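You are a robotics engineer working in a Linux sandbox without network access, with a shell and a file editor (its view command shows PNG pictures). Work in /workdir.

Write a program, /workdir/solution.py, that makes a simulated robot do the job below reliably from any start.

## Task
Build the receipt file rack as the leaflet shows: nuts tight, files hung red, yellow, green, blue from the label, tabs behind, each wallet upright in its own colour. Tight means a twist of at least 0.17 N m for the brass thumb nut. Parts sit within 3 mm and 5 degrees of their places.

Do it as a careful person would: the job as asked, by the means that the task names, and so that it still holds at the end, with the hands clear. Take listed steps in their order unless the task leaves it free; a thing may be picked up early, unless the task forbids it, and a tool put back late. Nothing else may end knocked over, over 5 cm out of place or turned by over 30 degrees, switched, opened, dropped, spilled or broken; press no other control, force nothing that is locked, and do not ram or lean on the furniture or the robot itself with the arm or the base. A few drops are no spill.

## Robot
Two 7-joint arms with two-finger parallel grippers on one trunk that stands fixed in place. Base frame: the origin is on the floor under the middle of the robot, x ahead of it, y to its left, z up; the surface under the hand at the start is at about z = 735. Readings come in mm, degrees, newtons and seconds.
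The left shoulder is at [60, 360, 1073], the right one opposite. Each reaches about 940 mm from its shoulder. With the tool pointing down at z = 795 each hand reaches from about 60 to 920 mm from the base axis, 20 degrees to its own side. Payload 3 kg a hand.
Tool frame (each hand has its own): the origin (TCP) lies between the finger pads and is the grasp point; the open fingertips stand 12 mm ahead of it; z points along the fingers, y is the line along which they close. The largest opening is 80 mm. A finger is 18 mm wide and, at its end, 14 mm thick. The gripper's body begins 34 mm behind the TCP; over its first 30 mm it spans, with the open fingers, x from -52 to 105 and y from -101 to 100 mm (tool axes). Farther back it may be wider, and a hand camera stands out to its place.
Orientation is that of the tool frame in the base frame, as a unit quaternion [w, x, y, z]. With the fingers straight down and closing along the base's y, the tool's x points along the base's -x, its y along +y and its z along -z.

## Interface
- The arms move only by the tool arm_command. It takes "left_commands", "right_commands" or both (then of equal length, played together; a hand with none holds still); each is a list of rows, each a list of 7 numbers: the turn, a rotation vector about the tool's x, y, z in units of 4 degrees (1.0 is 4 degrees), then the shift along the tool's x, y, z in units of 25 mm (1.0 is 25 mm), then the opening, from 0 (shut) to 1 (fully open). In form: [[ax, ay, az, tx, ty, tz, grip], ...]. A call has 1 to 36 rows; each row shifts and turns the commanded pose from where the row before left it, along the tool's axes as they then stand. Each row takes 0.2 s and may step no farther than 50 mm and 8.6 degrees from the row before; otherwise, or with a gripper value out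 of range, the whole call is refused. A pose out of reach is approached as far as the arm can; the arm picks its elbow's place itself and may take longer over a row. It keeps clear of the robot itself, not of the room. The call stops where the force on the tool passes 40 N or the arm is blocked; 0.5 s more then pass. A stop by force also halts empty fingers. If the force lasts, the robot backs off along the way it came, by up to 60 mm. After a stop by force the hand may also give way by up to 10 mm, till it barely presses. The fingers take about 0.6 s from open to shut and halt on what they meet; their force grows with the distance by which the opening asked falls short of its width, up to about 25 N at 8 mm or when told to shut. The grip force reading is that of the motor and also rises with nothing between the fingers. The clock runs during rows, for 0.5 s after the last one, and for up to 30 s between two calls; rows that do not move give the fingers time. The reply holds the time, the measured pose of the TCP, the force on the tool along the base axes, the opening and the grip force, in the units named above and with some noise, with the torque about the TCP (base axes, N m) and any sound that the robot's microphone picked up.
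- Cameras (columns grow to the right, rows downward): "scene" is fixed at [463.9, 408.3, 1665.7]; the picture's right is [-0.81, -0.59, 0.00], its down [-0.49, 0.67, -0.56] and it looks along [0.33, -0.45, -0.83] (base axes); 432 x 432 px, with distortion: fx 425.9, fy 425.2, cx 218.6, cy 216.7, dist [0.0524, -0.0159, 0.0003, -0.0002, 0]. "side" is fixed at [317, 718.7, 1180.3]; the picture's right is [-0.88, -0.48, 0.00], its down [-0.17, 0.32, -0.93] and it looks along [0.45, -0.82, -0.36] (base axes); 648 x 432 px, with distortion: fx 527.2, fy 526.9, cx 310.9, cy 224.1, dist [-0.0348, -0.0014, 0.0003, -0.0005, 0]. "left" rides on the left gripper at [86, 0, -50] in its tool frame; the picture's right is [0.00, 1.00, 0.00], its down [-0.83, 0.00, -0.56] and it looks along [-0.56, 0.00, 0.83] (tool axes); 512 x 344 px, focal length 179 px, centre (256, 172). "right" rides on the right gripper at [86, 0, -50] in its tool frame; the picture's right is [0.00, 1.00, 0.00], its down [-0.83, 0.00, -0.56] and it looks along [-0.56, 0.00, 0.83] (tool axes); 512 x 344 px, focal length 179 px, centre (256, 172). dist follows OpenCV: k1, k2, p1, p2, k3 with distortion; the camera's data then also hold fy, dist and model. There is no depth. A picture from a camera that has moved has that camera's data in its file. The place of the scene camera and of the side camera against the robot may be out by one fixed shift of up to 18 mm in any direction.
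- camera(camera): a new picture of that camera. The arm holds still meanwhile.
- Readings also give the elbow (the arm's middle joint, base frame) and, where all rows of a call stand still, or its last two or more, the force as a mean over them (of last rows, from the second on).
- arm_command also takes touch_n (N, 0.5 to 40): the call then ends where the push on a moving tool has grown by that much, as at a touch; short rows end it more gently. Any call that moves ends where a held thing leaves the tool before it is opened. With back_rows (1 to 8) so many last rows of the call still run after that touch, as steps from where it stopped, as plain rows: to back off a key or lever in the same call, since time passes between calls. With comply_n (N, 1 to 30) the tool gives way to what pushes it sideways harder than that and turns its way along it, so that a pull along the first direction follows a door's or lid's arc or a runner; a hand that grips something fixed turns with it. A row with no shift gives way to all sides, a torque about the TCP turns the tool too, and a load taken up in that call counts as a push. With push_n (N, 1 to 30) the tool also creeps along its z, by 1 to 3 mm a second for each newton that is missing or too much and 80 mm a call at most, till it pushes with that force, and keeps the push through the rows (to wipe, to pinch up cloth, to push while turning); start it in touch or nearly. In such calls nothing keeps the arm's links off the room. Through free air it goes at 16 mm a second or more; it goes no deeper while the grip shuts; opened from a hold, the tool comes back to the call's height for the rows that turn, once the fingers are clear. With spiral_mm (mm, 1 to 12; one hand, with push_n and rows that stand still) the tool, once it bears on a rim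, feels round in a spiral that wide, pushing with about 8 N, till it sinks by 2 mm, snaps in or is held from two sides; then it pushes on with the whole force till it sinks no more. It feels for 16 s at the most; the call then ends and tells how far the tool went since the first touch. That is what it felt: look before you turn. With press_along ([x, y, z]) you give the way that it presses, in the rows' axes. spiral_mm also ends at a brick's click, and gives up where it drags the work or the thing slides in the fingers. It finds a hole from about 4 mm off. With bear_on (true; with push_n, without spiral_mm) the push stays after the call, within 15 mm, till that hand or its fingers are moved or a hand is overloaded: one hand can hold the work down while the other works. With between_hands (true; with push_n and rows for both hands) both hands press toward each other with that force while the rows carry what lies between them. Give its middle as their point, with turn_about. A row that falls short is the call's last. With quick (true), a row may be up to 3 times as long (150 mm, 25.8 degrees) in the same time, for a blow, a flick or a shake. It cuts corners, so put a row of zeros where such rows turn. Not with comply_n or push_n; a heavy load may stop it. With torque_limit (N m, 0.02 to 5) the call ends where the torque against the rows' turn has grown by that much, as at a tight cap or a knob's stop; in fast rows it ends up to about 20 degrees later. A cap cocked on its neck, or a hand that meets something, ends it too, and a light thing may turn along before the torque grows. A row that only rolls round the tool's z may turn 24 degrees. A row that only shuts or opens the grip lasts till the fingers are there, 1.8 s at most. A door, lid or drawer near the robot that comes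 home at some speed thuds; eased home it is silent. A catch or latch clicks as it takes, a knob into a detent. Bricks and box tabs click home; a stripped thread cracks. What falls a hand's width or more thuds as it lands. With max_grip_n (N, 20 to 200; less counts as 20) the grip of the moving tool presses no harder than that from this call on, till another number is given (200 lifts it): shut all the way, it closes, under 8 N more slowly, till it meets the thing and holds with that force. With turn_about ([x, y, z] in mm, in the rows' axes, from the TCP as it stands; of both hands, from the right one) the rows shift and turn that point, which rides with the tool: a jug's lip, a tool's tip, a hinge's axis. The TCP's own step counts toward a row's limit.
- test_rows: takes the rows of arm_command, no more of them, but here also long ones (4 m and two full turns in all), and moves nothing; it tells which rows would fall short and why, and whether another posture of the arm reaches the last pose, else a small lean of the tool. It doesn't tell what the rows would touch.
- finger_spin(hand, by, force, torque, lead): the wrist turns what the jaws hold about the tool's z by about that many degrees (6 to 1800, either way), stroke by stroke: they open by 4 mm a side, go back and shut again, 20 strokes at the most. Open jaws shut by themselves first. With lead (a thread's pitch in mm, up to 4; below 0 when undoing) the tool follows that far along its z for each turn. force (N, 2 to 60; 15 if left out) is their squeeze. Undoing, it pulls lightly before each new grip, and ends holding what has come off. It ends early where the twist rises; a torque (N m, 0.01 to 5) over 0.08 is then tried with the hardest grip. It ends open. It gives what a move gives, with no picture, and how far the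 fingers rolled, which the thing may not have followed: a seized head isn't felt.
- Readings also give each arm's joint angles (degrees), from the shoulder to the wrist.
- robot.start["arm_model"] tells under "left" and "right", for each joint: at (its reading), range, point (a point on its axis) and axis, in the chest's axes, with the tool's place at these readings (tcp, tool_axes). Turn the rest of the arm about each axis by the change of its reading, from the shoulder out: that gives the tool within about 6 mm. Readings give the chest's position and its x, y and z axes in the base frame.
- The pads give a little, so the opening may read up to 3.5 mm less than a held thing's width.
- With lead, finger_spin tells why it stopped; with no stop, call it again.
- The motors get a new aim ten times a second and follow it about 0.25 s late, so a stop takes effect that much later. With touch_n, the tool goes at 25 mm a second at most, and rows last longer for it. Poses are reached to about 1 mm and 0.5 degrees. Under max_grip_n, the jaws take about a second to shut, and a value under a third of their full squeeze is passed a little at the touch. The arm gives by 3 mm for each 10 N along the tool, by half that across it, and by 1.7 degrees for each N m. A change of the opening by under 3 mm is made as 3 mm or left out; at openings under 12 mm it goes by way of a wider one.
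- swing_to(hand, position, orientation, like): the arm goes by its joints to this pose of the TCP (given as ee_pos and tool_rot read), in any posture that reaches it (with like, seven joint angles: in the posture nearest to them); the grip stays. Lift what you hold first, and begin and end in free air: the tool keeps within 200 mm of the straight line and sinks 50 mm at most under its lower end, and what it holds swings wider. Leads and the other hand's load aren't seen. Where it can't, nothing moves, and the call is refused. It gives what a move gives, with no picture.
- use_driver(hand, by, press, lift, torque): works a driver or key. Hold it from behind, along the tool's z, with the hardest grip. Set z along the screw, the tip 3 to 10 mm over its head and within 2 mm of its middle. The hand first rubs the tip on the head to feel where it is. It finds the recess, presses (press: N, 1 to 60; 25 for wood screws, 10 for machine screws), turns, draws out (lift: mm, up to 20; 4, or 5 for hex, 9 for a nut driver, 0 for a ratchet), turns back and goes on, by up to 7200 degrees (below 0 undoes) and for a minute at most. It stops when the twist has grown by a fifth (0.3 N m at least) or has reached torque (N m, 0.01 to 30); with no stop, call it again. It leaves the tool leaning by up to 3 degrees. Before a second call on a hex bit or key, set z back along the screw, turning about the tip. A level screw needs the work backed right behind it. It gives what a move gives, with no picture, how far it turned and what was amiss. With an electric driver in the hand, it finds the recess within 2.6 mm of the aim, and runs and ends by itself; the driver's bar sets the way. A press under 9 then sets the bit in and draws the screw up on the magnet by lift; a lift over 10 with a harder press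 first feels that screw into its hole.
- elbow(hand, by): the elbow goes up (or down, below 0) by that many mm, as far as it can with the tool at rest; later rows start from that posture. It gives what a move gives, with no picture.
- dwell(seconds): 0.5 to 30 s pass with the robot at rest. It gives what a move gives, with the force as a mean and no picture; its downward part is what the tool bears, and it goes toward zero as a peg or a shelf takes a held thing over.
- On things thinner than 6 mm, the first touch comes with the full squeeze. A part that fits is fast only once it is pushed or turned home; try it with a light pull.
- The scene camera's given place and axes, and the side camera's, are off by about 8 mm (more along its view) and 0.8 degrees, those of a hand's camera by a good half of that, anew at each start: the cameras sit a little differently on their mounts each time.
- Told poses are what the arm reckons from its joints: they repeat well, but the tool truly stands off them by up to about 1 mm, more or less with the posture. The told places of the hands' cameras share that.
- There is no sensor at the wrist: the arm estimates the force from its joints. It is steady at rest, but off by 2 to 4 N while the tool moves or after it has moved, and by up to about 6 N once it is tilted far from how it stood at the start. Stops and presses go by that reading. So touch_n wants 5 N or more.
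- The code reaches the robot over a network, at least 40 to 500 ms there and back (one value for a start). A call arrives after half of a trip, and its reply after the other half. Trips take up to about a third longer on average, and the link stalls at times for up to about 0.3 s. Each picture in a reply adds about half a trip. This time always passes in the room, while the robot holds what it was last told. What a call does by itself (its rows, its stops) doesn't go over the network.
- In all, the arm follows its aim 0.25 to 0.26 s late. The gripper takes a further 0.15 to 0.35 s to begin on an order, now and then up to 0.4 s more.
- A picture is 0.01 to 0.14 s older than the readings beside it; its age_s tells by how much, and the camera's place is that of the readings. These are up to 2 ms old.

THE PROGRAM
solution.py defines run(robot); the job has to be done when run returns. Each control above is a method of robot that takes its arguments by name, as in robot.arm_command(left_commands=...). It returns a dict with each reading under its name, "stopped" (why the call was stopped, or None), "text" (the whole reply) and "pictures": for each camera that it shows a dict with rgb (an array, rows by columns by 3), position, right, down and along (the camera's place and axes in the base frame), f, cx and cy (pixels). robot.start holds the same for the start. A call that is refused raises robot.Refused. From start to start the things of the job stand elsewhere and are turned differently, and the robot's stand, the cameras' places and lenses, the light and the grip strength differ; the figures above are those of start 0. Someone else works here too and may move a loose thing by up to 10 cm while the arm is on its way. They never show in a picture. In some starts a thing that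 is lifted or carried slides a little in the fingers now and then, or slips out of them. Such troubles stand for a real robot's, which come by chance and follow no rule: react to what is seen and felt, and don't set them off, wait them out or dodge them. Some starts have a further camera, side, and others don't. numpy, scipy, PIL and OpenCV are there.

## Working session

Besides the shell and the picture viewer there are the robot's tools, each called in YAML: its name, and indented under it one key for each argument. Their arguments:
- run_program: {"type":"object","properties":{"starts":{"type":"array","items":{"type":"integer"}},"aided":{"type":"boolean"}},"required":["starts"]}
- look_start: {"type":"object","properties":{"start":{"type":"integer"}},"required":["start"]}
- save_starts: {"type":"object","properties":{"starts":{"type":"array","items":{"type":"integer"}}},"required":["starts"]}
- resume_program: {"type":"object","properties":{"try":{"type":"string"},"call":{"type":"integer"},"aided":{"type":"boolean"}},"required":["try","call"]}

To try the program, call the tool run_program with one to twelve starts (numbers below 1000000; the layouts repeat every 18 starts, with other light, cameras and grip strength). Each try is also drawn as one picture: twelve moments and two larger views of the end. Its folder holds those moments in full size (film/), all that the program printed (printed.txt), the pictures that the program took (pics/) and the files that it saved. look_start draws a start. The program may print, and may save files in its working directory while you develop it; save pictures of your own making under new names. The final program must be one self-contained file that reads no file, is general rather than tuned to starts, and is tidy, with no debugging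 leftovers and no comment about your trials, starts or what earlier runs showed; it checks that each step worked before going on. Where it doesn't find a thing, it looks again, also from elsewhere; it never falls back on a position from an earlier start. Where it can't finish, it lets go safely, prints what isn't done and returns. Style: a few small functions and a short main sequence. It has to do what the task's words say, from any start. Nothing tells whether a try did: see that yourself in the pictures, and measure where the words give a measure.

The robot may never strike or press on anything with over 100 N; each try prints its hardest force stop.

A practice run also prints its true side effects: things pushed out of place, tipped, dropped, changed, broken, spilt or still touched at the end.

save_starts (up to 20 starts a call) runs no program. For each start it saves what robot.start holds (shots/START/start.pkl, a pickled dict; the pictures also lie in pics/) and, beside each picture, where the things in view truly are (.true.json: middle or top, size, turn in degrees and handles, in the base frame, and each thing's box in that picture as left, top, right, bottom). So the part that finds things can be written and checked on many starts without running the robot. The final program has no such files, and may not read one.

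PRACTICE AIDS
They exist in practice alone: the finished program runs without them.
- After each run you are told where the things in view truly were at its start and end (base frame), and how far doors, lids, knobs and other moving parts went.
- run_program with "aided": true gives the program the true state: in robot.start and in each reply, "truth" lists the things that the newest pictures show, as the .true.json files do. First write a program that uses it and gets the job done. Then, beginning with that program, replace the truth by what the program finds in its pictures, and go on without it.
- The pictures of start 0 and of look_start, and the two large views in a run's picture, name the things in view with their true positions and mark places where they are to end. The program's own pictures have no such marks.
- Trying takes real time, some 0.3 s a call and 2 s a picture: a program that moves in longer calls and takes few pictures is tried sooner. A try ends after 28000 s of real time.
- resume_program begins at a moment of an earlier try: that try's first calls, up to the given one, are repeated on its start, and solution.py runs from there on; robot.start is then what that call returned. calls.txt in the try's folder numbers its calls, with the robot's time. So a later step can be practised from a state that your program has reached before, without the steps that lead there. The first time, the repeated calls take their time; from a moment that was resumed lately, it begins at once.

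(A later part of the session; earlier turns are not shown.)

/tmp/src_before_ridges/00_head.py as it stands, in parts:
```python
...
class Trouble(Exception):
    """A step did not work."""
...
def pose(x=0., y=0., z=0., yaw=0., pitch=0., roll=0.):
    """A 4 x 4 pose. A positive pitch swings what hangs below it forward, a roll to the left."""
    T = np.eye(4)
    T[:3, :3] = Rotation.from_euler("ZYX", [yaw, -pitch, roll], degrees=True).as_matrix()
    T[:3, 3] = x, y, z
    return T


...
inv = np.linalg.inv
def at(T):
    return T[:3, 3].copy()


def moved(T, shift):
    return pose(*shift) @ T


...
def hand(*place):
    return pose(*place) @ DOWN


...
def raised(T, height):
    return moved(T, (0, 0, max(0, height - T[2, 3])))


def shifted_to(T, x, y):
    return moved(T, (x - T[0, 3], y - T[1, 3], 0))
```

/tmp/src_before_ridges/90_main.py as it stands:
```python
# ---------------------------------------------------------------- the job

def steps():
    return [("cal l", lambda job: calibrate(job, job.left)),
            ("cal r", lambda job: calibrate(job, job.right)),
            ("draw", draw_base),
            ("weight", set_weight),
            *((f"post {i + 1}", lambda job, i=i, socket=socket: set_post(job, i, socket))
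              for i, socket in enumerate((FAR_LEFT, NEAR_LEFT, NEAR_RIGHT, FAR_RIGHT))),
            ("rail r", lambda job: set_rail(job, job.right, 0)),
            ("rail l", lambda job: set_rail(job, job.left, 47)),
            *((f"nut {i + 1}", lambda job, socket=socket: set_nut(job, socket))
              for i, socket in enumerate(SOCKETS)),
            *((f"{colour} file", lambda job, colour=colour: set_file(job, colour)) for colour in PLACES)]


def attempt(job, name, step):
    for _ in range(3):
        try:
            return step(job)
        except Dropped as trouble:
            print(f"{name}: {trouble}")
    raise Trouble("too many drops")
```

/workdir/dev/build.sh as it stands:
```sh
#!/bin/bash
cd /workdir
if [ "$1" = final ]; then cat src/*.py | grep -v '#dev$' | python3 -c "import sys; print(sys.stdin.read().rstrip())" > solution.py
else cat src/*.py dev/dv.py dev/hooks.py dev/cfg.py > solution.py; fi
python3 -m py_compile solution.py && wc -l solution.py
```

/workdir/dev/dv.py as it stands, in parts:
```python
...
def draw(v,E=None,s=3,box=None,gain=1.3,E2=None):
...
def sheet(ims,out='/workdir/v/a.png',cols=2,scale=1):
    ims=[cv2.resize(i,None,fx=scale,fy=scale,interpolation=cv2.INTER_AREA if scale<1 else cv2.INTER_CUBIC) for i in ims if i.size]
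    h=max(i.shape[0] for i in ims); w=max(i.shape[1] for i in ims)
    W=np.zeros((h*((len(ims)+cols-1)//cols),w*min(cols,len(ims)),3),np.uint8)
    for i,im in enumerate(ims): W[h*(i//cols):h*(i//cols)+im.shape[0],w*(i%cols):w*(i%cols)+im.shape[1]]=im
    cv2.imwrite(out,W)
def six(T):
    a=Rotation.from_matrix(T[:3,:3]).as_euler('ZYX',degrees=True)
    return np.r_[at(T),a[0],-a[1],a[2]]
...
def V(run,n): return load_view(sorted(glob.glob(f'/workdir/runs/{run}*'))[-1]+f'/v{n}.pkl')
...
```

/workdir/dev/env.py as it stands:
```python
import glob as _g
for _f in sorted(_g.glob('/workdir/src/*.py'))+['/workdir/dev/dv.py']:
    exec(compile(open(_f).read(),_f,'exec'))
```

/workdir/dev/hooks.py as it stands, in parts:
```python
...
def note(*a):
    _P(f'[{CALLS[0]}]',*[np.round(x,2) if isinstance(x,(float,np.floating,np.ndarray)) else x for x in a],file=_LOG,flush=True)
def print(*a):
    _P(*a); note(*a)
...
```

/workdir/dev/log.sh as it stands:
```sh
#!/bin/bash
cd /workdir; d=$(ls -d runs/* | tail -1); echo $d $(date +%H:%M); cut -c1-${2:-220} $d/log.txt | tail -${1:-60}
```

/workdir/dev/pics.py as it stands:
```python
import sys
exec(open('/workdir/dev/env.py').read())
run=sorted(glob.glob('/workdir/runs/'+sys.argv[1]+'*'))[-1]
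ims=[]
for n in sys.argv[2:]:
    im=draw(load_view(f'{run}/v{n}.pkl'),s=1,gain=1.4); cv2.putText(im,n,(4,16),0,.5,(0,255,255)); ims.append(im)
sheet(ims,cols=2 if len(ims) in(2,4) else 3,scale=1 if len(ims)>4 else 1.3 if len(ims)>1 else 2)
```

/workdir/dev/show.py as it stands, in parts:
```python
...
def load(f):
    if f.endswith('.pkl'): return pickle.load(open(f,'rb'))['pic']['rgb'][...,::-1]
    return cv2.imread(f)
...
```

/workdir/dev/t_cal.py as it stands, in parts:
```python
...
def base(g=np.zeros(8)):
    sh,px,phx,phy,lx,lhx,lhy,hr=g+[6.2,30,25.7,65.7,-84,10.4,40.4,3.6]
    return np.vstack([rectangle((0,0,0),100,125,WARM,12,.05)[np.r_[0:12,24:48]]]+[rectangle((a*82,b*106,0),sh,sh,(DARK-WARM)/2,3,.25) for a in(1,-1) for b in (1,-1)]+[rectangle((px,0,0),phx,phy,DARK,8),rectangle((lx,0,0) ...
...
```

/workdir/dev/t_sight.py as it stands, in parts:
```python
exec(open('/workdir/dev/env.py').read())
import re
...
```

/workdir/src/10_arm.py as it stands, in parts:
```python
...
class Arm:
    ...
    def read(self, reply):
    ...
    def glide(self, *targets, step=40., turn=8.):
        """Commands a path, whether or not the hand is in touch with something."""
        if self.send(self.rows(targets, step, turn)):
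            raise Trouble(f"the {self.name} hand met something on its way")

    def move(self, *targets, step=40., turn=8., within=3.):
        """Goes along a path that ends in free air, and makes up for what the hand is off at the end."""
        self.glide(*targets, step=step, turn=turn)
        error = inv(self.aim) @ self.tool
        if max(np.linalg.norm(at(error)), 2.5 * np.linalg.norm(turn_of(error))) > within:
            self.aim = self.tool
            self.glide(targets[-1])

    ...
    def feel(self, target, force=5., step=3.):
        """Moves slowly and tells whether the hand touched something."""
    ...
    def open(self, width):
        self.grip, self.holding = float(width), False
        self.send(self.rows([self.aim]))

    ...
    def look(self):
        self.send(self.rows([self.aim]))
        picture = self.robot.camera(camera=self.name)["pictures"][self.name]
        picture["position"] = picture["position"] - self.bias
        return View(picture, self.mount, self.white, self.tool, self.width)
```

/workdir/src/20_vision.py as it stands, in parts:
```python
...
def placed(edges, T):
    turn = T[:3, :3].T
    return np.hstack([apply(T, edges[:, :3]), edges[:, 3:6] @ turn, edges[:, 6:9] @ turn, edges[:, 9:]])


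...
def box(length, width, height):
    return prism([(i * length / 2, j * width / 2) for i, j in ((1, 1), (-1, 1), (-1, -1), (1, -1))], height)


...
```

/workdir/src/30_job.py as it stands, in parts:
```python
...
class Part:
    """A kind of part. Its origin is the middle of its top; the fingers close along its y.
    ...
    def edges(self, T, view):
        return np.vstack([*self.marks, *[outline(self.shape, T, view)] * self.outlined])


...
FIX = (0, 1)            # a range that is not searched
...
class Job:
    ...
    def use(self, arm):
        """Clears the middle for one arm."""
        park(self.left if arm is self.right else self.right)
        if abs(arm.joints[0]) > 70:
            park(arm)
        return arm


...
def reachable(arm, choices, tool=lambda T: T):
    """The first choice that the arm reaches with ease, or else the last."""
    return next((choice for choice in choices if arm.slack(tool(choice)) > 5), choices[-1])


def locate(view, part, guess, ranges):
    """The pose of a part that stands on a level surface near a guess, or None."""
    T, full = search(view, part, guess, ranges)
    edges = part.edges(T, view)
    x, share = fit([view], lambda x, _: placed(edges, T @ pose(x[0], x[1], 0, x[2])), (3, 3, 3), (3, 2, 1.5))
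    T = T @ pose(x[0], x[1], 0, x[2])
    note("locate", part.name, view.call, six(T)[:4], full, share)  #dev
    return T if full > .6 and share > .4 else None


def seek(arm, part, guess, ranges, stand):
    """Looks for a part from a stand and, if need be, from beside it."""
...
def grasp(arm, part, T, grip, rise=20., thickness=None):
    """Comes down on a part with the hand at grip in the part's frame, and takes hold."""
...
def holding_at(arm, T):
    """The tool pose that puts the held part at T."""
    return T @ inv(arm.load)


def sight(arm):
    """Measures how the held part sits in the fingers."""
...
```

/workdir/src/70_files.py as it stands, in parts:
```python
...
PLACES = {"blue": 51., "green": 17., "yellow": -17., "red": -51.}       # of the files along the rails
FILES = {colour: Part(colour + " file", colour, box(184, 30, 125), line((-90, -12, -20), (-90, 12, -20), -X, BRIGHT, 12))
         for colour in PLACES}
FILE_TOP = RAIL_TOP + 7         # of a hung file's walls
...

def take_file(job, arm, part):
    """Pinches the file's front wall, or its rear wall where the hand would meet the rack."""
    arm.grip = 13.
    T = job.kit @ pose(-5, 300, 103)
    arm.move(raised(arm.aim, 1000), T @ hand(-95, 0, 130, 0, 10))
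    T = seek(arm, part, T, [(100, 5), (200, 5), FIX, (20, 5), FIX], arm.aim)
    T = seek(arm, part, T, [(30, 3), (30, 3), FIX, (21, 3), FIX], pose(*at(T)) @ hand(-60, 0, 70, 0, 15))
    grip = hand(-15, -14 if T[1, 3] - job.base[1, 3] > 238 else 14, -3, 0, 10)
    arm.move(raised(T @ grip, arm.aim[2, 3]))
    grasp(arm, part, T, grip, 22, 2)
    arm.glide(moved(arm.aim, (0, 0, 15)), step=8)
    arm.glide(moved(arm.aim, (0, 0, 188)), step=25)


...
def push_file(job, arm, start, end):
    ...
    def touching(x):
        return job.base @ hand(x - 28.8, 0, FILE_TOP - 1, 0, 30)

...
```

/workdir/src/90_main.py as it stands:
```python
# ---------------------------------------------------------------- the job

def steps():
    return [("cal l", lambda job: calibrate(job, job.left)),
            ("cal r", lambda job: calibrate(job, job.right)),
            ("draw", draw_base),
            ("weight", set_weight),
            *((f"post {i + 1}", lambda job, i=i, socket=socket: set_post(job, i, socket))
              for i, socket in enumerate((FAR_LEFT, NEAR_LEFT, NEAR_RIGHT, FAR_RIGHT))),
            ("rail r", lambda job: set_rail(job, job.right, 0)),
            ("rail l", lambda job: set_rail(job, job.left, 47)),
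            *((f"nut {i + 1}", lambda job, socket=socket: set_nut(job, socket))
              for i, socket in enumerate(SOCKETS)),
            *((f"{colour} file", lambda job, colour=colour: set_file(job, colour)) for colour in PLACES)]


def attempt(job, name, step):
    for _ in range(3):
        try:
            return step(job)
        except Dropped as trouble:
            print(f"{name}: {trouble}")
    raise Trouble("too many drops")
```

```bash
cd /workdir && dev/log.sh 70 170; head -4 runs/031*/elbow.txt
```

```text
runs/031_start3 23:01
[531] base 531 [773.21  12.94 765.91   0.03] 1.0
[535] locate blue file 535 [796.45 353.39 869.     0.04] 0.71 0.72
[538] locate blue file 538 [796.26 353.06 869.     0.22] 0.88 0.78
[541]   l 5 touch_n=6 at [781.1  338.5  865.97] err [-0.24 -0.52 -0.04] [-0.   0.2 -0.2] f [1.4 0.3 0.3] t [ 0.01  0.12 -0.03] w 13.4 
[547] sight blue file 547 [-0.74  0.76 -0.37  0.05  0.09  0.18] 0.77
[549]   l 29 touch_n=5 at [713.3   27.   922.27] err [-0.11 -0.14 -0.1 ] [-0.  -0.3 -0.1] f [-0.5  0.6 -1.2] t [-0.04 -0.02  0.  ] w 1.4 
[551]   l 6 touch_n=5 at [713.3   27.5  911.77] err [-0.18  0.32  0.87] [ 0.1 -0.2 -0.1] f [ 1.1 -0.3  0.7] t [0.23 0.17 0.02] w 1.4 
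[551] hang [-45.18   0.29 148.46 -90.05  -0.09   0.27]
[556] file 556 [-45.08   0.86 148.99 -90.26   0.13   0.29] 0.94 0.76
[558]   l 27 touch_n=8 at [795.3   12.5  913.67] err [-0.14 -0.44 -0.22] [-0.2 -0.  -0.2] f [1.  0.6 0.7] t [-0.17  0.15 -0.12] w 79.7 
[562] file 562 [ 52.11   0.61 149.   -90.26   0.16   0.14] 0.95 0.71
[563] == checkpoint 14 call 563 t 1202.2
[566] base 566 [773.19  12.6  765.91  -0.09] 1.0
[570] locate green file 570 [796.14 221.68 869.    -0.93] 0.69 0.6
[573] locate green file 573 [796.53 220.99 869.     0.31] 0.84 0.78
[576]   l 5 touch_n=6 at [781.9  235.1  866.17] err [0.42 0.22 0.16] [ 0.2  0.  -0.1] f [0.9 0.1 0.1] t [0.08 0.14 0.01] w 13.2 
[582] sight green file 582 [-0.19 -1.32 -3.14  0.11 -0.03 -0.26] 0.8
[584]   l 29 touch_n=5 at [743.6   27.3  925.17] err [ 0.05 -0.09  0.01] [-0.1  0.  -0.1] f [-0.2  0.1 -0.4] t [-0.02 -0.03 -0.02] w 1.4 
[586]   l 6 touch_n=5 at [743.5   27.3  912.97] err [-0.11 -0.16 -0.6 ] [-0.   0.1 -0.1] f [ 0.9 -1.8 -0.5] t [ 0.16  0.11 -0.09] w 1.4 
[586] hang [-45.1   -0.1  146.88 -90.1    0.03  -0.07]
[591] file 591 [-42.38   0.97 149.01 -89.92  -0.09   0.29] 0.95 0.62
[593]   l 18 touch_n=8 at [761.5   13.2  913.77] err [ 0.07  0.61 -0.15] [ 0.  -0.1 -0. ] f [ 0.8 -0.7  0. ] t [-0.05  0.07 -0.03] w 79.7 
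[597] file 597 [ 18.7    1.31 149.   -90.     0.04   0.17] 0.95 0.58
[598] == checkpoint 15 call 598 t 1257.0
[601] base 601 [773.06  12.57 765.91  -0.13] 1.0
[605] locate yellow file 605 [796.14 418.78 869.     0.32] 0.8 0.66
[608] locate yellow file 608 [796.37 419.95 869.     0.86] 0.8 0.81
[611]   l 5 touch_n=6 at [781.8  405.7  866.07] err [ 0.26 -0.02  0.02] [ 0.  0. -0.] f [ 1.2 -1.5  0. ] t [0.14 0.01 0.03] w 12.7 
[617] sight yellow file 617 [-2.94  0.39 -1.59  0.11  0.61 -0.35] 0.81
[619]   l 29 touch_n=5 at [714.    25.3  923.77] err [0.25 0.5  0.24] [-0.1  0.1 -0.1] f [1.3 0.3 0.1] t [-0.06  0.15  0.04] w 1.4 
[621]   l 6 touch_n=5 at [714.4   24.6  912.37] err [ 0.68 -0.24  0.3 ] [-0.2  0.1 -0.2] f [ 0.6  0.3 -0.1] t [-0.1   0.06  0.06] w 1.4 
[621] hang [-44.35  -0.24 147.82 -90.15   0.19  -0.15]
[626] file 626 [-40.75  -1.3  149.01 -91.25   0.09   0.12] 0.95 0.75
[628]   l 9 touch_n=8 at [727.5   13.3  913.97] err [0.26 0.6  0.04] [-0.2  0.1  0.1] f [ 1.3 -0.1 -2.3] t [ 0.03  0.03 -0.05] w 79.7 
[632] file 632 [-15.3   -1.38 149.02 -89.97  -0.02   0.16] 0.95 0.73
[633] == checkpoint 16 call 633 t 1309.5
[636] base 636 [773.3   12.4  765.91  -0.21] 1.0
[640] locate red file 640 [796.73 286.32 869.     0.05] 0.77 0.82
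[643] locate red file 643 [796.52 286.78 869.     0.28] 0.88 0.74
[646]   l 5 touch_n=6 at [781.7  272.8  866.07] err [0.1  0.05 0.02] [0.1 0.  0.2] f [ 1.2  0.8 -1. ] t [-0.09  0.2   0.01] w 13.0 
[652] sight red file 652 [-1.39  0.47 -0.75  0.09 -0.36 -0.37] 0.74
[654]   l 29 touch_n=5 at [708.1   26.1  921.97] err [ 0.14 -0.15 -0.48] [ 0.1  0.  -0.1] f [ 0.9 -1.3 -0.3] t [0.03 0.19 0.04] w 1.4 
[656]   l 6 touch_n=5 at [708.2   26.3  911.97] err [0.26 0.01 1.02] [ 0.4 -0.1 -0.1] f [-0.4 -1.3  2.7] t [0.21 0.   0.01] w 1.4 
[656] hang [-50.74   0.01 148.41 -90.07  -0.38   0.07]
[661] file 661 [-49.96  -0.22 149.   -89.83  -0.04   0.16] 0.95 0.59
[662] == checkpoint 17 call 662 t 1353.4
[663] == checkpoint end call 663 t 1354.4
527 r [ 480. -351. 1040.    0.    0.    1.] elbow [  30. -381. 1398.] j [ 12. -20. -10. 145.  -3.  55.   4.]
529 l [683.  13. 996.  -0.  15.  -0.] elbow [ 257.  271. 1318.] j [ 19.  27.  13.  96. -18.  45.  42.]
530 l [683.  13. 996.  -0.  15.  -0.] elbow [ 257.  271. 1318.] j [ 20.  27.  13.  96. -18.  45.  42.]
532 l [701. 314. 999.   0.  10.   0.] elbow [ 224.  359. 1355.] j [ -4.  16.   8. 112.  -5.  43.   8.]
```

```bash
cd /workdir && cat > dev/t.py <<'EOF'
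exec(open('/workdir/dev/env.py').read())
ims=[]
for n,c,y in ((547,'blue',-14),(582,'green',14),(617,'yellow',-14),(652,'red',-14)):
    part=FILES[c]; load=inv(hand(-15,y,-3,0,10))
    v=V('031',n); T=v.tool@load
    im=draw(v,placed(part.edges(T,v),T),s=3,gain=1.8)[500:]
    ims.append(im[:,330:900] if y<0 else im[:,700:1270])
sheet(ims,cols=2,scale=.9)
im=cv2.imread('runs/031_start3/film.png'); print(im.shape)
cv2.imwrite('v/b.png',im[-int(im.shape[0]*.42):])
EOF
python3 dev/t.py
```

```text
(1000, 1280, 3)
```

View /workdir/v/a.png

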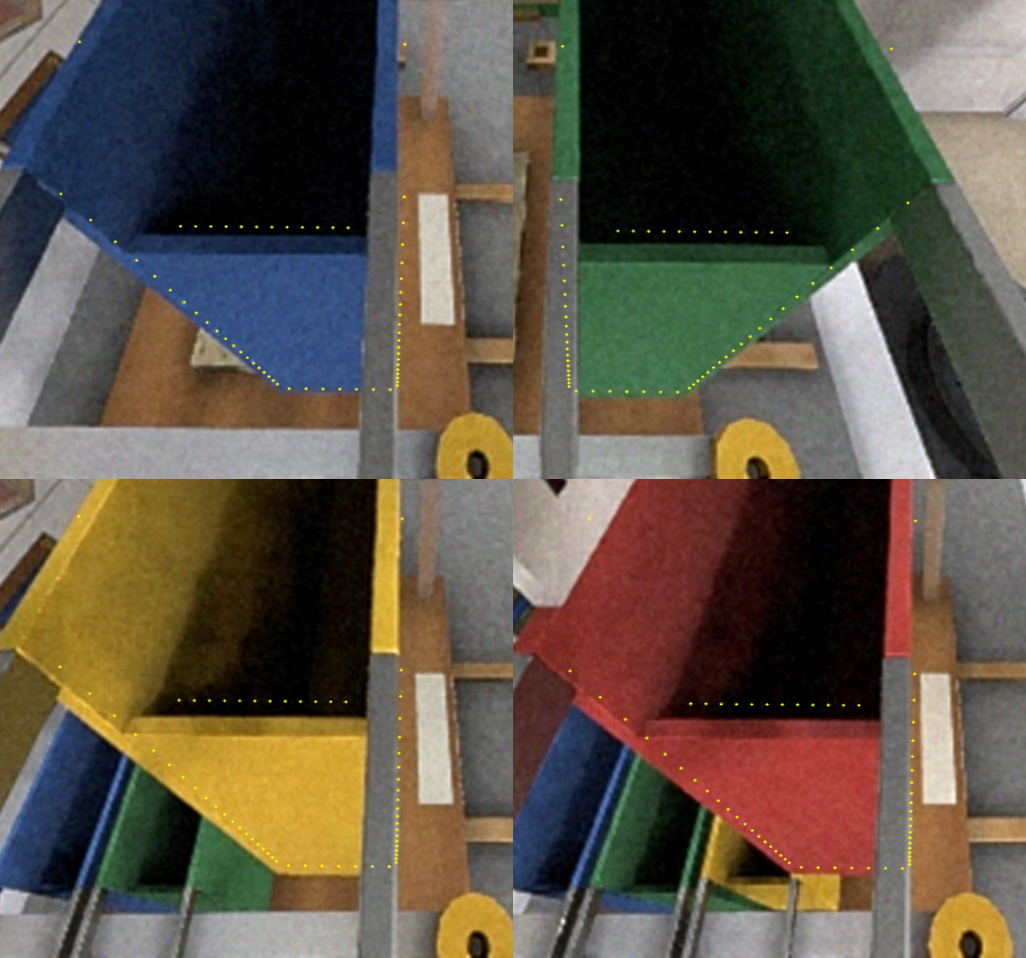

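View /workdir/v/b.png

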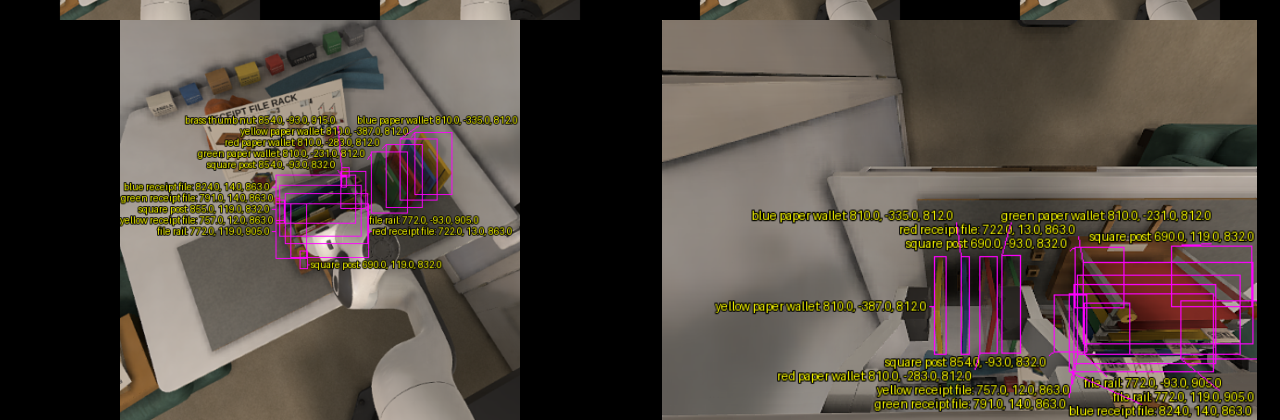

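```bash
cd /workdir && python3 - <<'EOF'
p='src/70_files.py'; s=open(p).read()
a=s.index('def take_file('); b=s.index('    grip = hand(-15')
s=s[:a]+'''def find_in_row(arm, part, row):
    """Finds a file or a wallet among those that stand side by side about a pose."""
    arm.move(raised(arm.aim, 1000), row @ hand(-100, 0, 130, 0, 10))
    T = seek(arm, part, row, [(100, 5), (200, 4), FIX, (20, 5), FIX], arm.aim)
    return seek(arm, part, T, [(30, 3), (30, 3), FIX, (21, 3), FIX], pose(*at(T)) @ hand(-60, 0, 70, 0, 15))


def take_file(job, arm, part):
    """Pinches the file's front wall, or its rear wall where the hand would meet the rack."""
    arm.grip = 13.
    T = find_in_row(arm, part, job.kit @ pose(0, 300, 103))
'''+s[b:]
s=s.replace("x - 28.8","x - 30")
open(p,'w').write(s)
p='src/90_main.py'; s=open(p).read()
s=s.replace("for colour in PLACES)]","""for colour in PLACES),
            *((f"{colour} wallet", lambda job, colour=colour: set_wallet(job, colour)) for colour in PLACES)]""")
open(p,'w').write(s)
EOF
cat > src/80_wallets.py <<'EOF'
# ---------------------------------------------------------------- wallets

WALLETS = {colour: Part(colour + " wallet", colour, box(164, 11, 136)) for colour in PLACES}
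WALLET_TOP = FILE_TOP + 13      # of a wallet that stands in its file
WALLET_GRIP = hand(-65, 0, 0, 0, 35)


def take_wallet(job, arm, part):
    arm.grip = 28.
    T = find_in_row(arm, part, job.kit @ pose(0, -320, 114))
    arm.move(raised(T @ WALLET_GRIP, arm.aim[2, 3]))
    grasp(arm, part, T, WALLET_GRIP, 25)
    arm.glide(moved(arm.aim, (0, 0, 20)), step=8)
    arm.glide(moved(arm.aim, (0, 0, 195)), step=25)


def file_wallet(job, arm, seat, clear):
    """Lowers the held wallet into its file, leaning as far as the reach asks, till the fingertips are just clear."""
    def above(height):
        def tool(lean):
            return holding_at(arm, job.base @ seat @ pose(0, -lean / 2, height - 136, 0, 0, -lean) @ pose(0, 0, 136))
        return tool(reachable(arm, np.arange(0, 12, .5), tool))

    arm.move(shifted_to(arm.aim, above(165)[0, 3] - 40, above(165)[1, 3] - 50), above(165), step=25, turn=6)
    sight(arm)
    job.left.look()  #dev
    arm.move(above(150), within=1.5)
    end = clear + 16.5 - (above(0)[2, 3] - job.base[2, 3])
    for height in np.linspace(150, end, 5)[1:]:
        if arm.feel(above(height), 5, 5):
            raise Trouble("a wallet does not go into its file")
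    arm.move(arm.aim, within=.8)
    note("wallet", six(inv(job.base @ seat) @ arm.tool @ arm.load))  #dev
    arm.open(18)
    arm.move(moved(arm.aim, (0, 0, 45)))


def set_wallet(job, colour):
    arm = job.use(job.right)
    take_wallet(job, arm, WALLETS[colour])
    place = next(T for part, T in job.fitted if part is FILES[colour])
    file_wallet(job, arm, pose(*at(place)[:2], WALLET_TOP, 90), FILE_TOP + 22 * (colour == "blue"))
    arm.look()  #dev
    arm.move(raised(arm.aim, 1000), job.base @ hand(place[0, 3] - 20, 0, 225, 0, 25))  #dev
    arm.look()  #dev


EOF
cat > dev/cfg.py <<'EOF'
RESUME='031_start3/ck_17'; FIRST='blue wallet'
EOF
dev/build.sh dev
```

```text
1214 solution.py
```

resume_program:
  try: "031_start3"
  call: 662
  aided: true

```text
start 3: the program ran to its end; ended at 1414 s after 48 calls; force stops 0; side effects: none; picture: runs/032_start3/film.png
truly, at the start (base frame, mm): granite weight middle [672.0, -371.0, 759.0], turned -108.0 degrees; square post middle [720.0, -168.0, 826.0], turned -90.0 degrees; square post middle [775.0, -168.0, 826.0], turned -90.0 degrees; square post middle [830.0, -168.0, 826.0], turned -90.0 degrees; square post middle [885.0, -168.0, 826.0], turned -90.0 degrees; file rail middle [610.0, 14.0, 755.0], turned -90.0 degrees; file rail middle [657.0, 14.0, 755.0], turned -90.0 degrees; red receipt file middle [795.0, 287.0, 817.0], turned 0.0 degrees; red paper wallet middle [810.0, -283.0, 812.0], turned 0.0 degrees; yellow receipt file middle [795.0, 419.0, 817.0], turned 0.0 degrees; yellow paper wallet middle [810.0, -387.0, 812.0], turned 0.0 degrees; green receipt file middle [795.0, 221.0, 817.0], turned 0.0 degrees; green paper wallet middle [810.0, -231.0, 812.0], turned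 0.0 degrees; blue receipt file middle [795.0, 353.0, 817.0], turned 0.0 degrees; blue paper wallet middle [810.0, -335.0, 812.0], turned 0.0 degrees; brass thumb nut middle [630.0, 379.0, 751.0], turned -90.0 degrees
truly, at the end (base frame, mm): granite weight middle [802.0, 13.0, 765.0], turned -90.0 degrees; square post middle [855.0, 118.0, 832.0], turned -93.0 degrees; square post middle [691.0, 119.0, 832.0], turned -93.0 degrees; square post middle [690.0, -93.0, 832.0], turned -93.0 degrees; square post middle [854.0, -93.0, 832.0], turned -92.0 degrees; file rail middle [771.0, -93.0, 905.0], turned -179.0 degrees; file rail middle [772.0, 117.0, 905.0], turned 0.0 degrees; red receipt file middle [795.0, 287.0, 817.0], turned 0.0 degrees; red paper wallet middle [810.0, -283.0, 812.0], turned 0.0 degrees; yellow receipt file middle [687.0, 14.0, 852.0], turned -96.0 degrees; yellow paper wallet middle [810.0, -387.0, 812.0], turned 0.0 degrees; green receipt file middle [748.0, 14.0, 863.0], turned -89.0 degrees; green paper wallet middle [810.0, -231.0, 812.0], turned 0.0 degrees; blue receipt file middle [825.0, 14.0, 863.0], turned -90.0 degrees; blue paper wallet middle [824.0, 14.0, 862.0], turned 90.0 degrees; brass thumb nut middle [854.0, -93.0, 915.0], turned -56.0 degrees
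FAILED Trouble('the green wallet is not in sight')
```

```bash
cd /workdir && dev/log.sh 70 170 | grep -v "touch_n=5.*w [0-9.]* $"
```

```text
runs/032_start3 23:07
[669] locate blue wallet 669 [ 809.69 -335.24  880.     -0.36] 0.62 0.88
[672] locate blue wallet 672 [ 811.51 -335.49  880.     -0.06] 0.99 0.89
[676]   r 6 touch_n=6 at [ 745.95 -335.96  879.79] err [-0.55 -0.59 -0.16] [0.2 0.4 0. ] f [-0.4  1.4  2.1] t [-0.23  0.18 -0.05] w 28.3 
[682] sight blue wallet 682 [ 0.46 -0.18  0.3   0.01  0.08 -0.17] 0.8
[691] wallet [ 0.18 -0.21 25.85 -0.02 -0.02  0.42]
[699] == checkpoint 18 call 699 t 1402.2
[703] locate green wallet 703 [ 811.27 -231.08  880.      0.23] 0.49 0.8
[706] locate green wallet 706 [ 810.77 -231.4   880.      0.04] 0.55 0.83
[709] locate green wallet 709 [ 810.06 -231.87  880.      0.23] 0.48 0.76
[709] seek:528 <- find_in_row:970 <- take_wallet:1050 <- set_wallet:1080 <- <lambda>:1102 <- attempt:1108
[709] FAILED Trouble('the green wallet is not in sight')
[710] == checkpoint end call 710 t 1414.0
```

```bash
cd /workdir && ls runs/032*/ | tr '\n' ' '; python3 dev/pics.py 032 669 682 684 695 698 703; head -5 runs/032*/calls.txt; wc -l runs/032*/calls.txt runs/031*/calls.txt;  grep -n -v "arm_command\|camera" runs/031*/calls.txt | head
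```

```text
calls.txt ck_18.pkl ck_end.pkl elbow.txt film film.png log.txt pics printed.txt solution.py v669.pkl v672.pkl v682.pkl v684.pkl v695.pkl v698.pkl v703.pkl v706.pkl v709.pkl 1 1.4 s arm_command
2 3.0 s arm_command
3 4.0 s arm_command
4 4.2 s camera
5 5.2 s arm_command
  710 runs/032_start3/calls.txt
  663 runs/031_start3/calls.txt
 1373 total
528:528 1144.3 s swing_to
```

View /workdir/v/a.png

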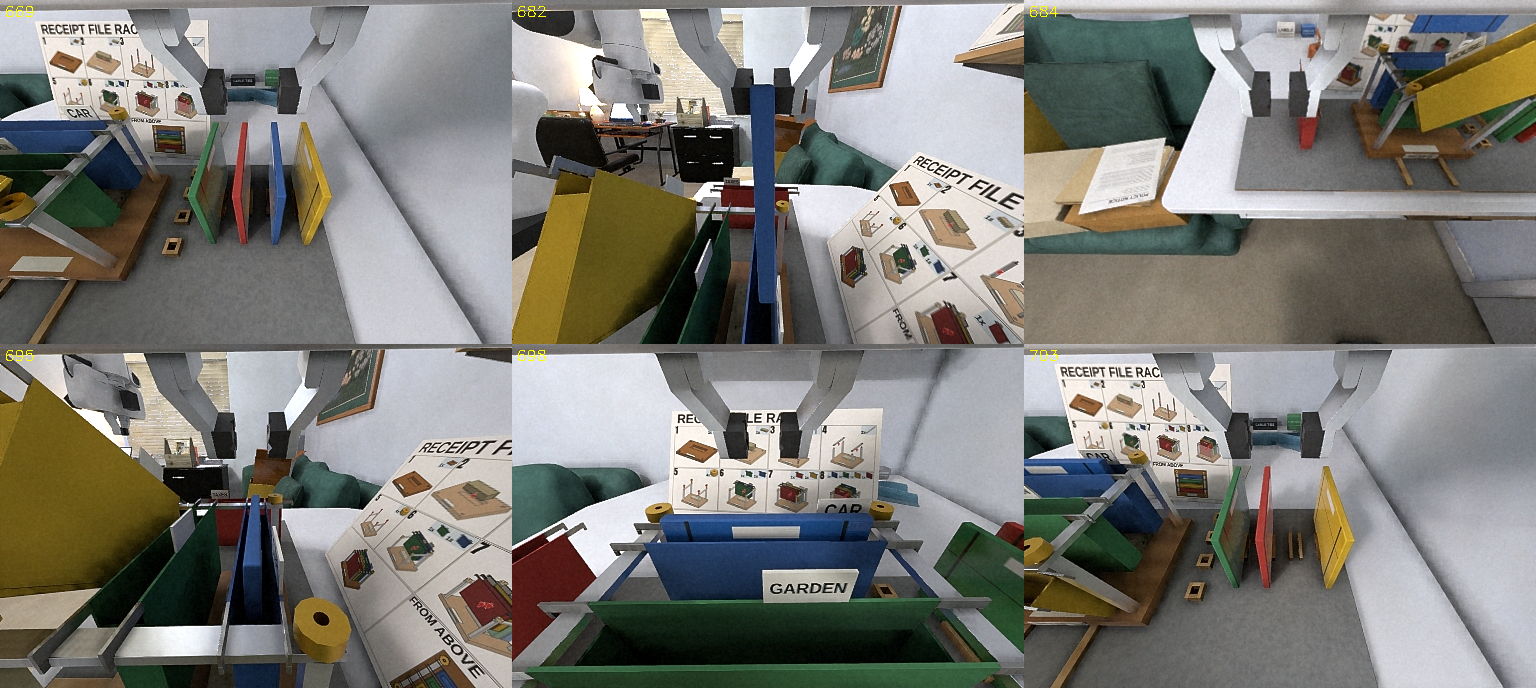

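View /workdir/runs/032_start3/film.png

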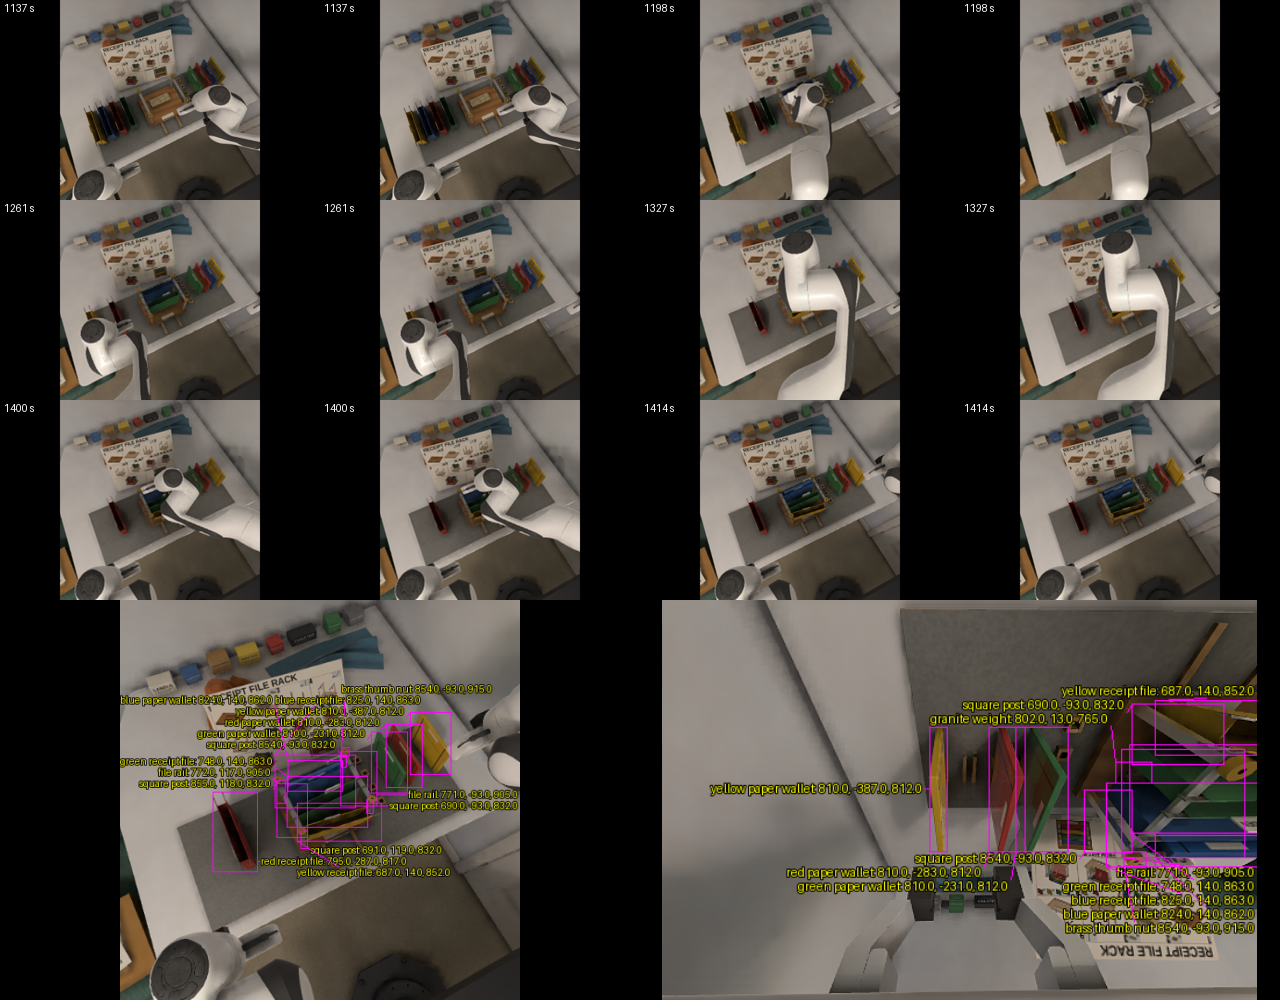

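```bash
cd /workdir && ls runs/032*/film runs/032*/pics | head -40 | tr '\n' ' '; diff <(head -662 runs/031*/calls.txt) <(head -662 runs/032*/calls.txt) | head -10; sed -n '660,666p' runs/032*/calls.txt; head -c 600 runs/032*/printed.txt; head -3 runs/032*/elbow.txt
```

```text
runs/032_start3/film: 00_1137s.png 01_1137s.png 02_1198s.png 03_1198s.png 04_1261s.png 05_1261s.png 06_1327s.png 07_1327s.png 08_1400s.png 09_1400s.png 10_1414s.png 11_1414s.png  runs/032_start3/pics: 741_right.json 741_right.png 744_right.json 744_right.png 754_right.json 754_right.png 756_left.json 756_left.png 767_right.json 767_right.png 771_right.json 771_right.png 776_right.json 776_right.png 779_right.json 779_right.png 782_right.json 782_right.png 556,557c556,557
< 556 1189.5 s camera
< 557 1191.5 s arm_command
---
> 556 1189.4 s camera
> 557 1191.4 s arm_command
562c562
< 562 1201.2 s camera
---
> 562 1201.1 s camera
660 1345.4 s arm_command
661 1345.7 s camera
662 1346.8 s arm_command
663 1350.0 s arm_command
664 1351.7 s arm_command
665 1353.8 s swing_to
666 1356.2 s arm_command
FAILED Trouble('the green wallet is not in sight')
663 l [ 443.  349. 1179.   -0.    0.   -0.] elbow [ -19.  483. 1365.] j [ 41. -38. -30. 133. -18.  81.  19.]
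664 l [ 480.  351. 1040.    0.   -0.    0.] elbow [  37.  454. 1385.] j [ 43. -26. -40. 144. -19.  58.  17.]
666 r [ 701. -306. 1010.    1.   10.    0.] elbow [ 221. -335. 1356.] j [ 13.  15.  -9. 111.   3.  45.   3.]
```

```bash
cd /workdir && python3 - <<'EOF'
import cv2,numpy as np
ims=[cv2.imread(f'runs/032_start3/film/{n}.png') for n in ('04_1261s','06_1327s','08_1400s')]
print([i.shape for i in ims])
ims=[cv2.resize(i[100:330,60:360],None,fx=1.7,fy=1.7,interpolation=cv2.INTER_CUBIC) for i in ims]
a=np.hstack(ims)
b=np.hstack([cv2.imread(f'runs/032_start3/pics/{n}.png')[::-1,::-1] for n in ('744_right','756_left','771_right')])
a=cv2.resize(a,(b.shape[1],a.shape[0]))
cv2.imwrite('v/a.png',np.clip(np.vstack([a,b])*1.3,0,255).astype(np.uint8))
EOF
cat runs/032*/elbow.txt | cut -c1-60 | sed -n '3,30p'; python3 - <<'EOF'
import pickle
for n in (669,672,682,684,695,698,703):
    t=pickle.load(open(f'/workdir/runs/032_start3/v{n}.pkl','rb'))['truth']
    if t: print(n,[(x['name'][:8],x.get('middle') or x.get('top')) for x in (t if isinstance(t,list) else t.get('things',[])) if 'yellow rec' in x['name'] or 'green rec' in x['name']])
EOF
```

```text
[(400, 640, 3), (400, 640, 3), (400, 640, 3)]
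666 r [ 701. -306. 1010.    1.   10.    0.] elbow [ 221. -33
667 r [ 701. -307. 1009.    1.   10.    0.] elbow [ 220. -33
668 r [ 701. -307. 1009.    1.   10.    0.] elbow [ 220. -33
670 r [ 750. -334.  949.    0.   15.    0.] elbow [ 270. -33
671 r [ 750. -335.  949.    0.   15.    0.] elbow [ 270. -33
673 r [ 746. -335.  950.    0.   35.    1.] elbow [ 261. -33
674 r [ 747. -334.  905.    0.   35.    1.] elbow [ 285. -34
675 r [ 746. -335.  904.   -0.   35.    0.] elbow [ 285. -33
676 r [ 746. -336.  880.   -0.   35.    0.] elbow [ 297. -33
677 r [ 746. -336.  879.   -1.   35.    0.] elbow [ 298. -33
678 r [ 746. -336.  899.   -0.   35.    0.] elbow [ 288. -33
679 r [ 747. -335. 1095.   -0.   35.   -0.] elbow [ 195. -34
680 r [ 823.  -52. 1092.   91.   35.   -3.] elbow [ 358. -30
681 r [ 823.  -52. 1091.   91.   35.   -3.] elbow [ 358. -30
683 l [ 480.  350. 1040.    0.    0.    0.] elbow [  29.  35
685 r [ 823.  -53. 1077.   91.   35.   -2.] elbow [ 359. -30
686 r [ 826.  -53. 1045.   90.   35.    0.] elbow [ 364. -30
687 r [ 826.  -53. 1014.   90.   35.    0.] elbow [ 365. -30
688 r [826. -53. 983.  90.  35.   0.] elbow [ 367. -307. 117
689 r [826. -53. 952.  90.  35.   0.] elbow [ 370. -308. 116
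690 r [826. -53. 952.  90.  35.   0.] elbow [ 370. -308. 116
691 r [825. -52. 954.  89.  35.   1.] elbow [ 370. -308. 116
692 r [825. -52. 954.  89.  35.   1.] elbow [ 370. -308. 116
693 r [825. -52. 998.  89.  35.   1.] elbow [ 366. -306. 117
694 r [825. -52. 998.  89.  35.   1.] elbow [ 366. -306. 117
696 r [806.  12. 991.  -1.  25.   0.] elbow [ 301. -196. 122
697 r [806.  12. 991.  -0.  25.   0.] elbow [ 301. -196. 122
699 r [806.  12. 991.  -0.  25.   0.] elbow [ 301. -196. 122
669 [('yellow r', None), ('green re', None)]
672 [('yellow r', None), ('green re', None)]
682 [('yellow r', None), ('green re', None)]
684 [('yellow r', None), ('green re', None)]
695 [('yellow r', None), ('green re', None)]
698 [('yellow r', None), ('green re', None)]
703 [('yellow r', None), ('green re', None)]
```

View /workdir/v/a.png

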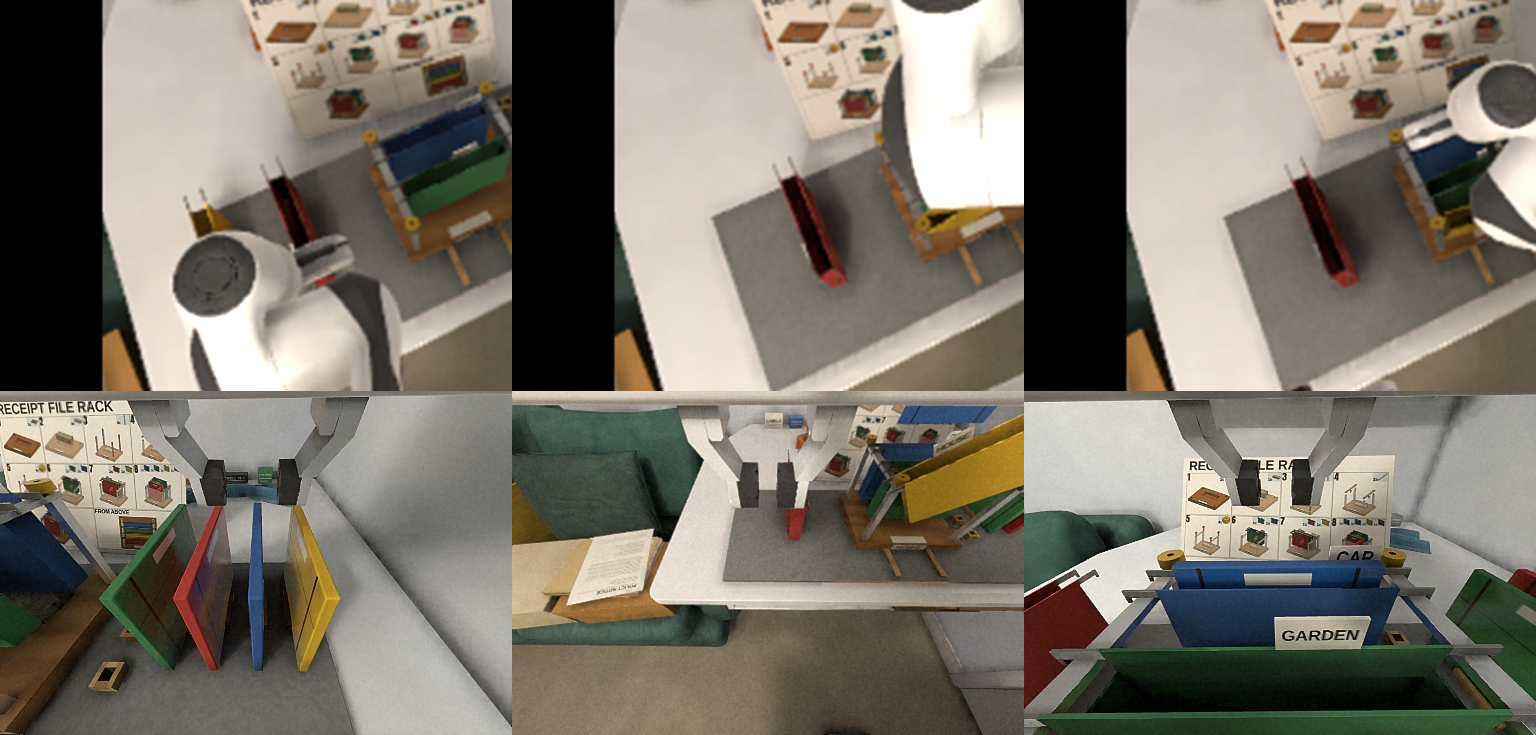

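```bash
cd /workdir && python3 - <<'EOF'
p='src/30_job.py'; s=open(p).read()
s=s.replace("return T if full > .6 and share > .4 else None","return T if min(full, share) > .4 and full + share > 1.1 else None")
open(p,'w').write(s)
p='src/80_wallets.py'; s=open(p).read()
s=s.replace("FILE_TOP + 13","FILE_TOP + 15").replace("    job.left.look()  #dev\n","")
s=s.replace("""    arm.move(raised(arm.aim, 1000), job.base @ hand(place[0, 3] - 20, 0, 225, 0, 25))  #dev
    arm.look()  #dev
""","")
open(p,'w').write(s)
EOF
cat > dev/cfg.py <<'EOF'
RESUME='028_start3/ck_13'; FIRST='blue file'
EOF
dev/build.sh dev
```

```text
1211 solution.py
```

resume_program:
  try: "028_start3"
  call: 526
  aided: true

```text
start 3: the program ran to its end; ended at 1271 s after 86 calls; force stops 0; side effects: fr file yellow is still touched; picture: runs/033_start3/film.png
truly, at the start (base frame, mm): granite weight middle [672.0, -371.0, 759.0], turned -108.0 degrees; square post middle [720.0, -168.0, 826.0], turned -90.0 degrees; square post middle [775.0, -168.0, 826.0], turned -90.0 degrees; square post middle [830.0, -168.0, 826.0], turned -90.0 degrees; square post middle [885.0, -168.0, 826.0], turned -90.0 degrees; file rail middle [610.0, 14.0, 755.0], turned -90.0 degrees; file rail middle [657.0, 14.0, 755.0], turned -90.0 degrees; red receipt file middle [795.0, 287.0, 817.0], turned 0.0 degrees; red paper wallet middle [810.0, -283.0, 812.0], turned 0.0 degrees; yellow receipt file middle [795.0, 419.0, 817.0], turned 0.0 degrees; yellow paper wallet middle [810.0, -387.0, 812.0], turned 0.0 degrees; green receipt file middle [795.0, 221.0, 817.0], turned 0.0 degrees; green paper wallet middle [810.0, -231.0, 812.0], turned 0.0 degrees; blue receipt file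 middle [795.0, 353.0, 817.0], turned 0.0 degrees; blue paper wallet middle [810.0, -335.0, 812.0], turned 0.0 degrees; brass thumb nut middle [630.0, 379.0, 751.0], turned -90.0 degrees
truly, at the end (base frame, mm): granite weight middle [802.0, 13.0, 765.0], turned -90.0 degrees; square post middle [855.0, 119.0, 832.0], turned -93.0 degrees; square post middle [690.0, 119.0, 832.0], turned -93.0 degrees; square post middle [690.0, -93.0, 832.0], turned -93.0 degrees; square post middle [854.0, -93.0, 832.0], turned -92.0 degrees; file rail middle [772.0, -93.0, 905.0], turned -179.0 degrees; file rail middle [772.0, 119.0, 905.0], turned 0.0 degrees; red receipt file middle [795.0, 287.0, 817.0], turned 0.0 degrees; red paper wallet middle [810.0, -283.0, 812.0], turned 0.0 degrees; yellow receipt file middle [795.0, 421.0, 818.0], turned 0.0 degrees; yellow paper wallet middle [810.0, -387.0, 812.0], turned 0.0 degrees; green receipt file middle [789.0, 15.0, 863.0], turned -90.0 degrees; green paper wallet middle [810.0, -231.0, 812.0], turned 0.0 degrees; blue receipt file middle [823.0, 13.0, 863.0], turned -90.0 degrees; blue paper wallet middle [810.0, -335.0, 812.0], turned 0.0 degrees; brass thumb nut middle [854.0, -93.0, 915.0], turned -56.0 degrees
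FAILED Trouble('the fingers came down on the yellow file')
```

```bash
cd /workdir && dev/log.sh 200 170 | grep -v "touch_n=.*w [0-9.]* $" | grep -v "locate\|base "
```

```text
runs/033_start3 23:11
[547] sight blue file 547 [-1.23  0.86 -4.59  0.09 -1.25  0.16] 0.84
[551] hang [-44.85  -0.16 148.85 -89.79   0.03   0.07]
[556] file 556 [-44.58  -0.02 148.99 -90.18   0.09   0.34] 0.95 0.78
[562] file 562 [ 51.05   0.18 149.   -90.     0.15   0.21] 0.95 0.71
[563] == checkpoint 14 call 563 t 1201.2
[582] sight green file 582 [ 2.05 -1.37 -2.73  0.09  0.07 -0.19] 0.78
[586] hang [-45.07   0.37 146.98 -90.18  -0.03  -0.15]
[591] file 591 [-42.39   1.25 149.   -90.18  -0.07   0.21] 0.95 0.68
[597] file 597 [ 16.82   1.89 149.   -89.87   0.08   0.11] 0.95 0.58
[598] == checkpoint 15 call 598 t 1255.5
[611]   l 5 touch_n=6 at [782.2  405.7  874.37] err [0.66 0.54 8.4 ] [ 0.1  0.1 -0.1] f [ 1.2 -0.3 -2.2] t [ 0.03  0.   -0.03] w 12.7 row 5 (left hand): TOUCH; the comman
[611] grasp:535 <- take_file:980 <- set_file:1029 <- <lambda>:1098 <- attempt:1105 <- run:1206
[611] FAILED Trouble('the fingers came down on the yellow file')
[612] == checkpoint end call 612 t 1271.2
```

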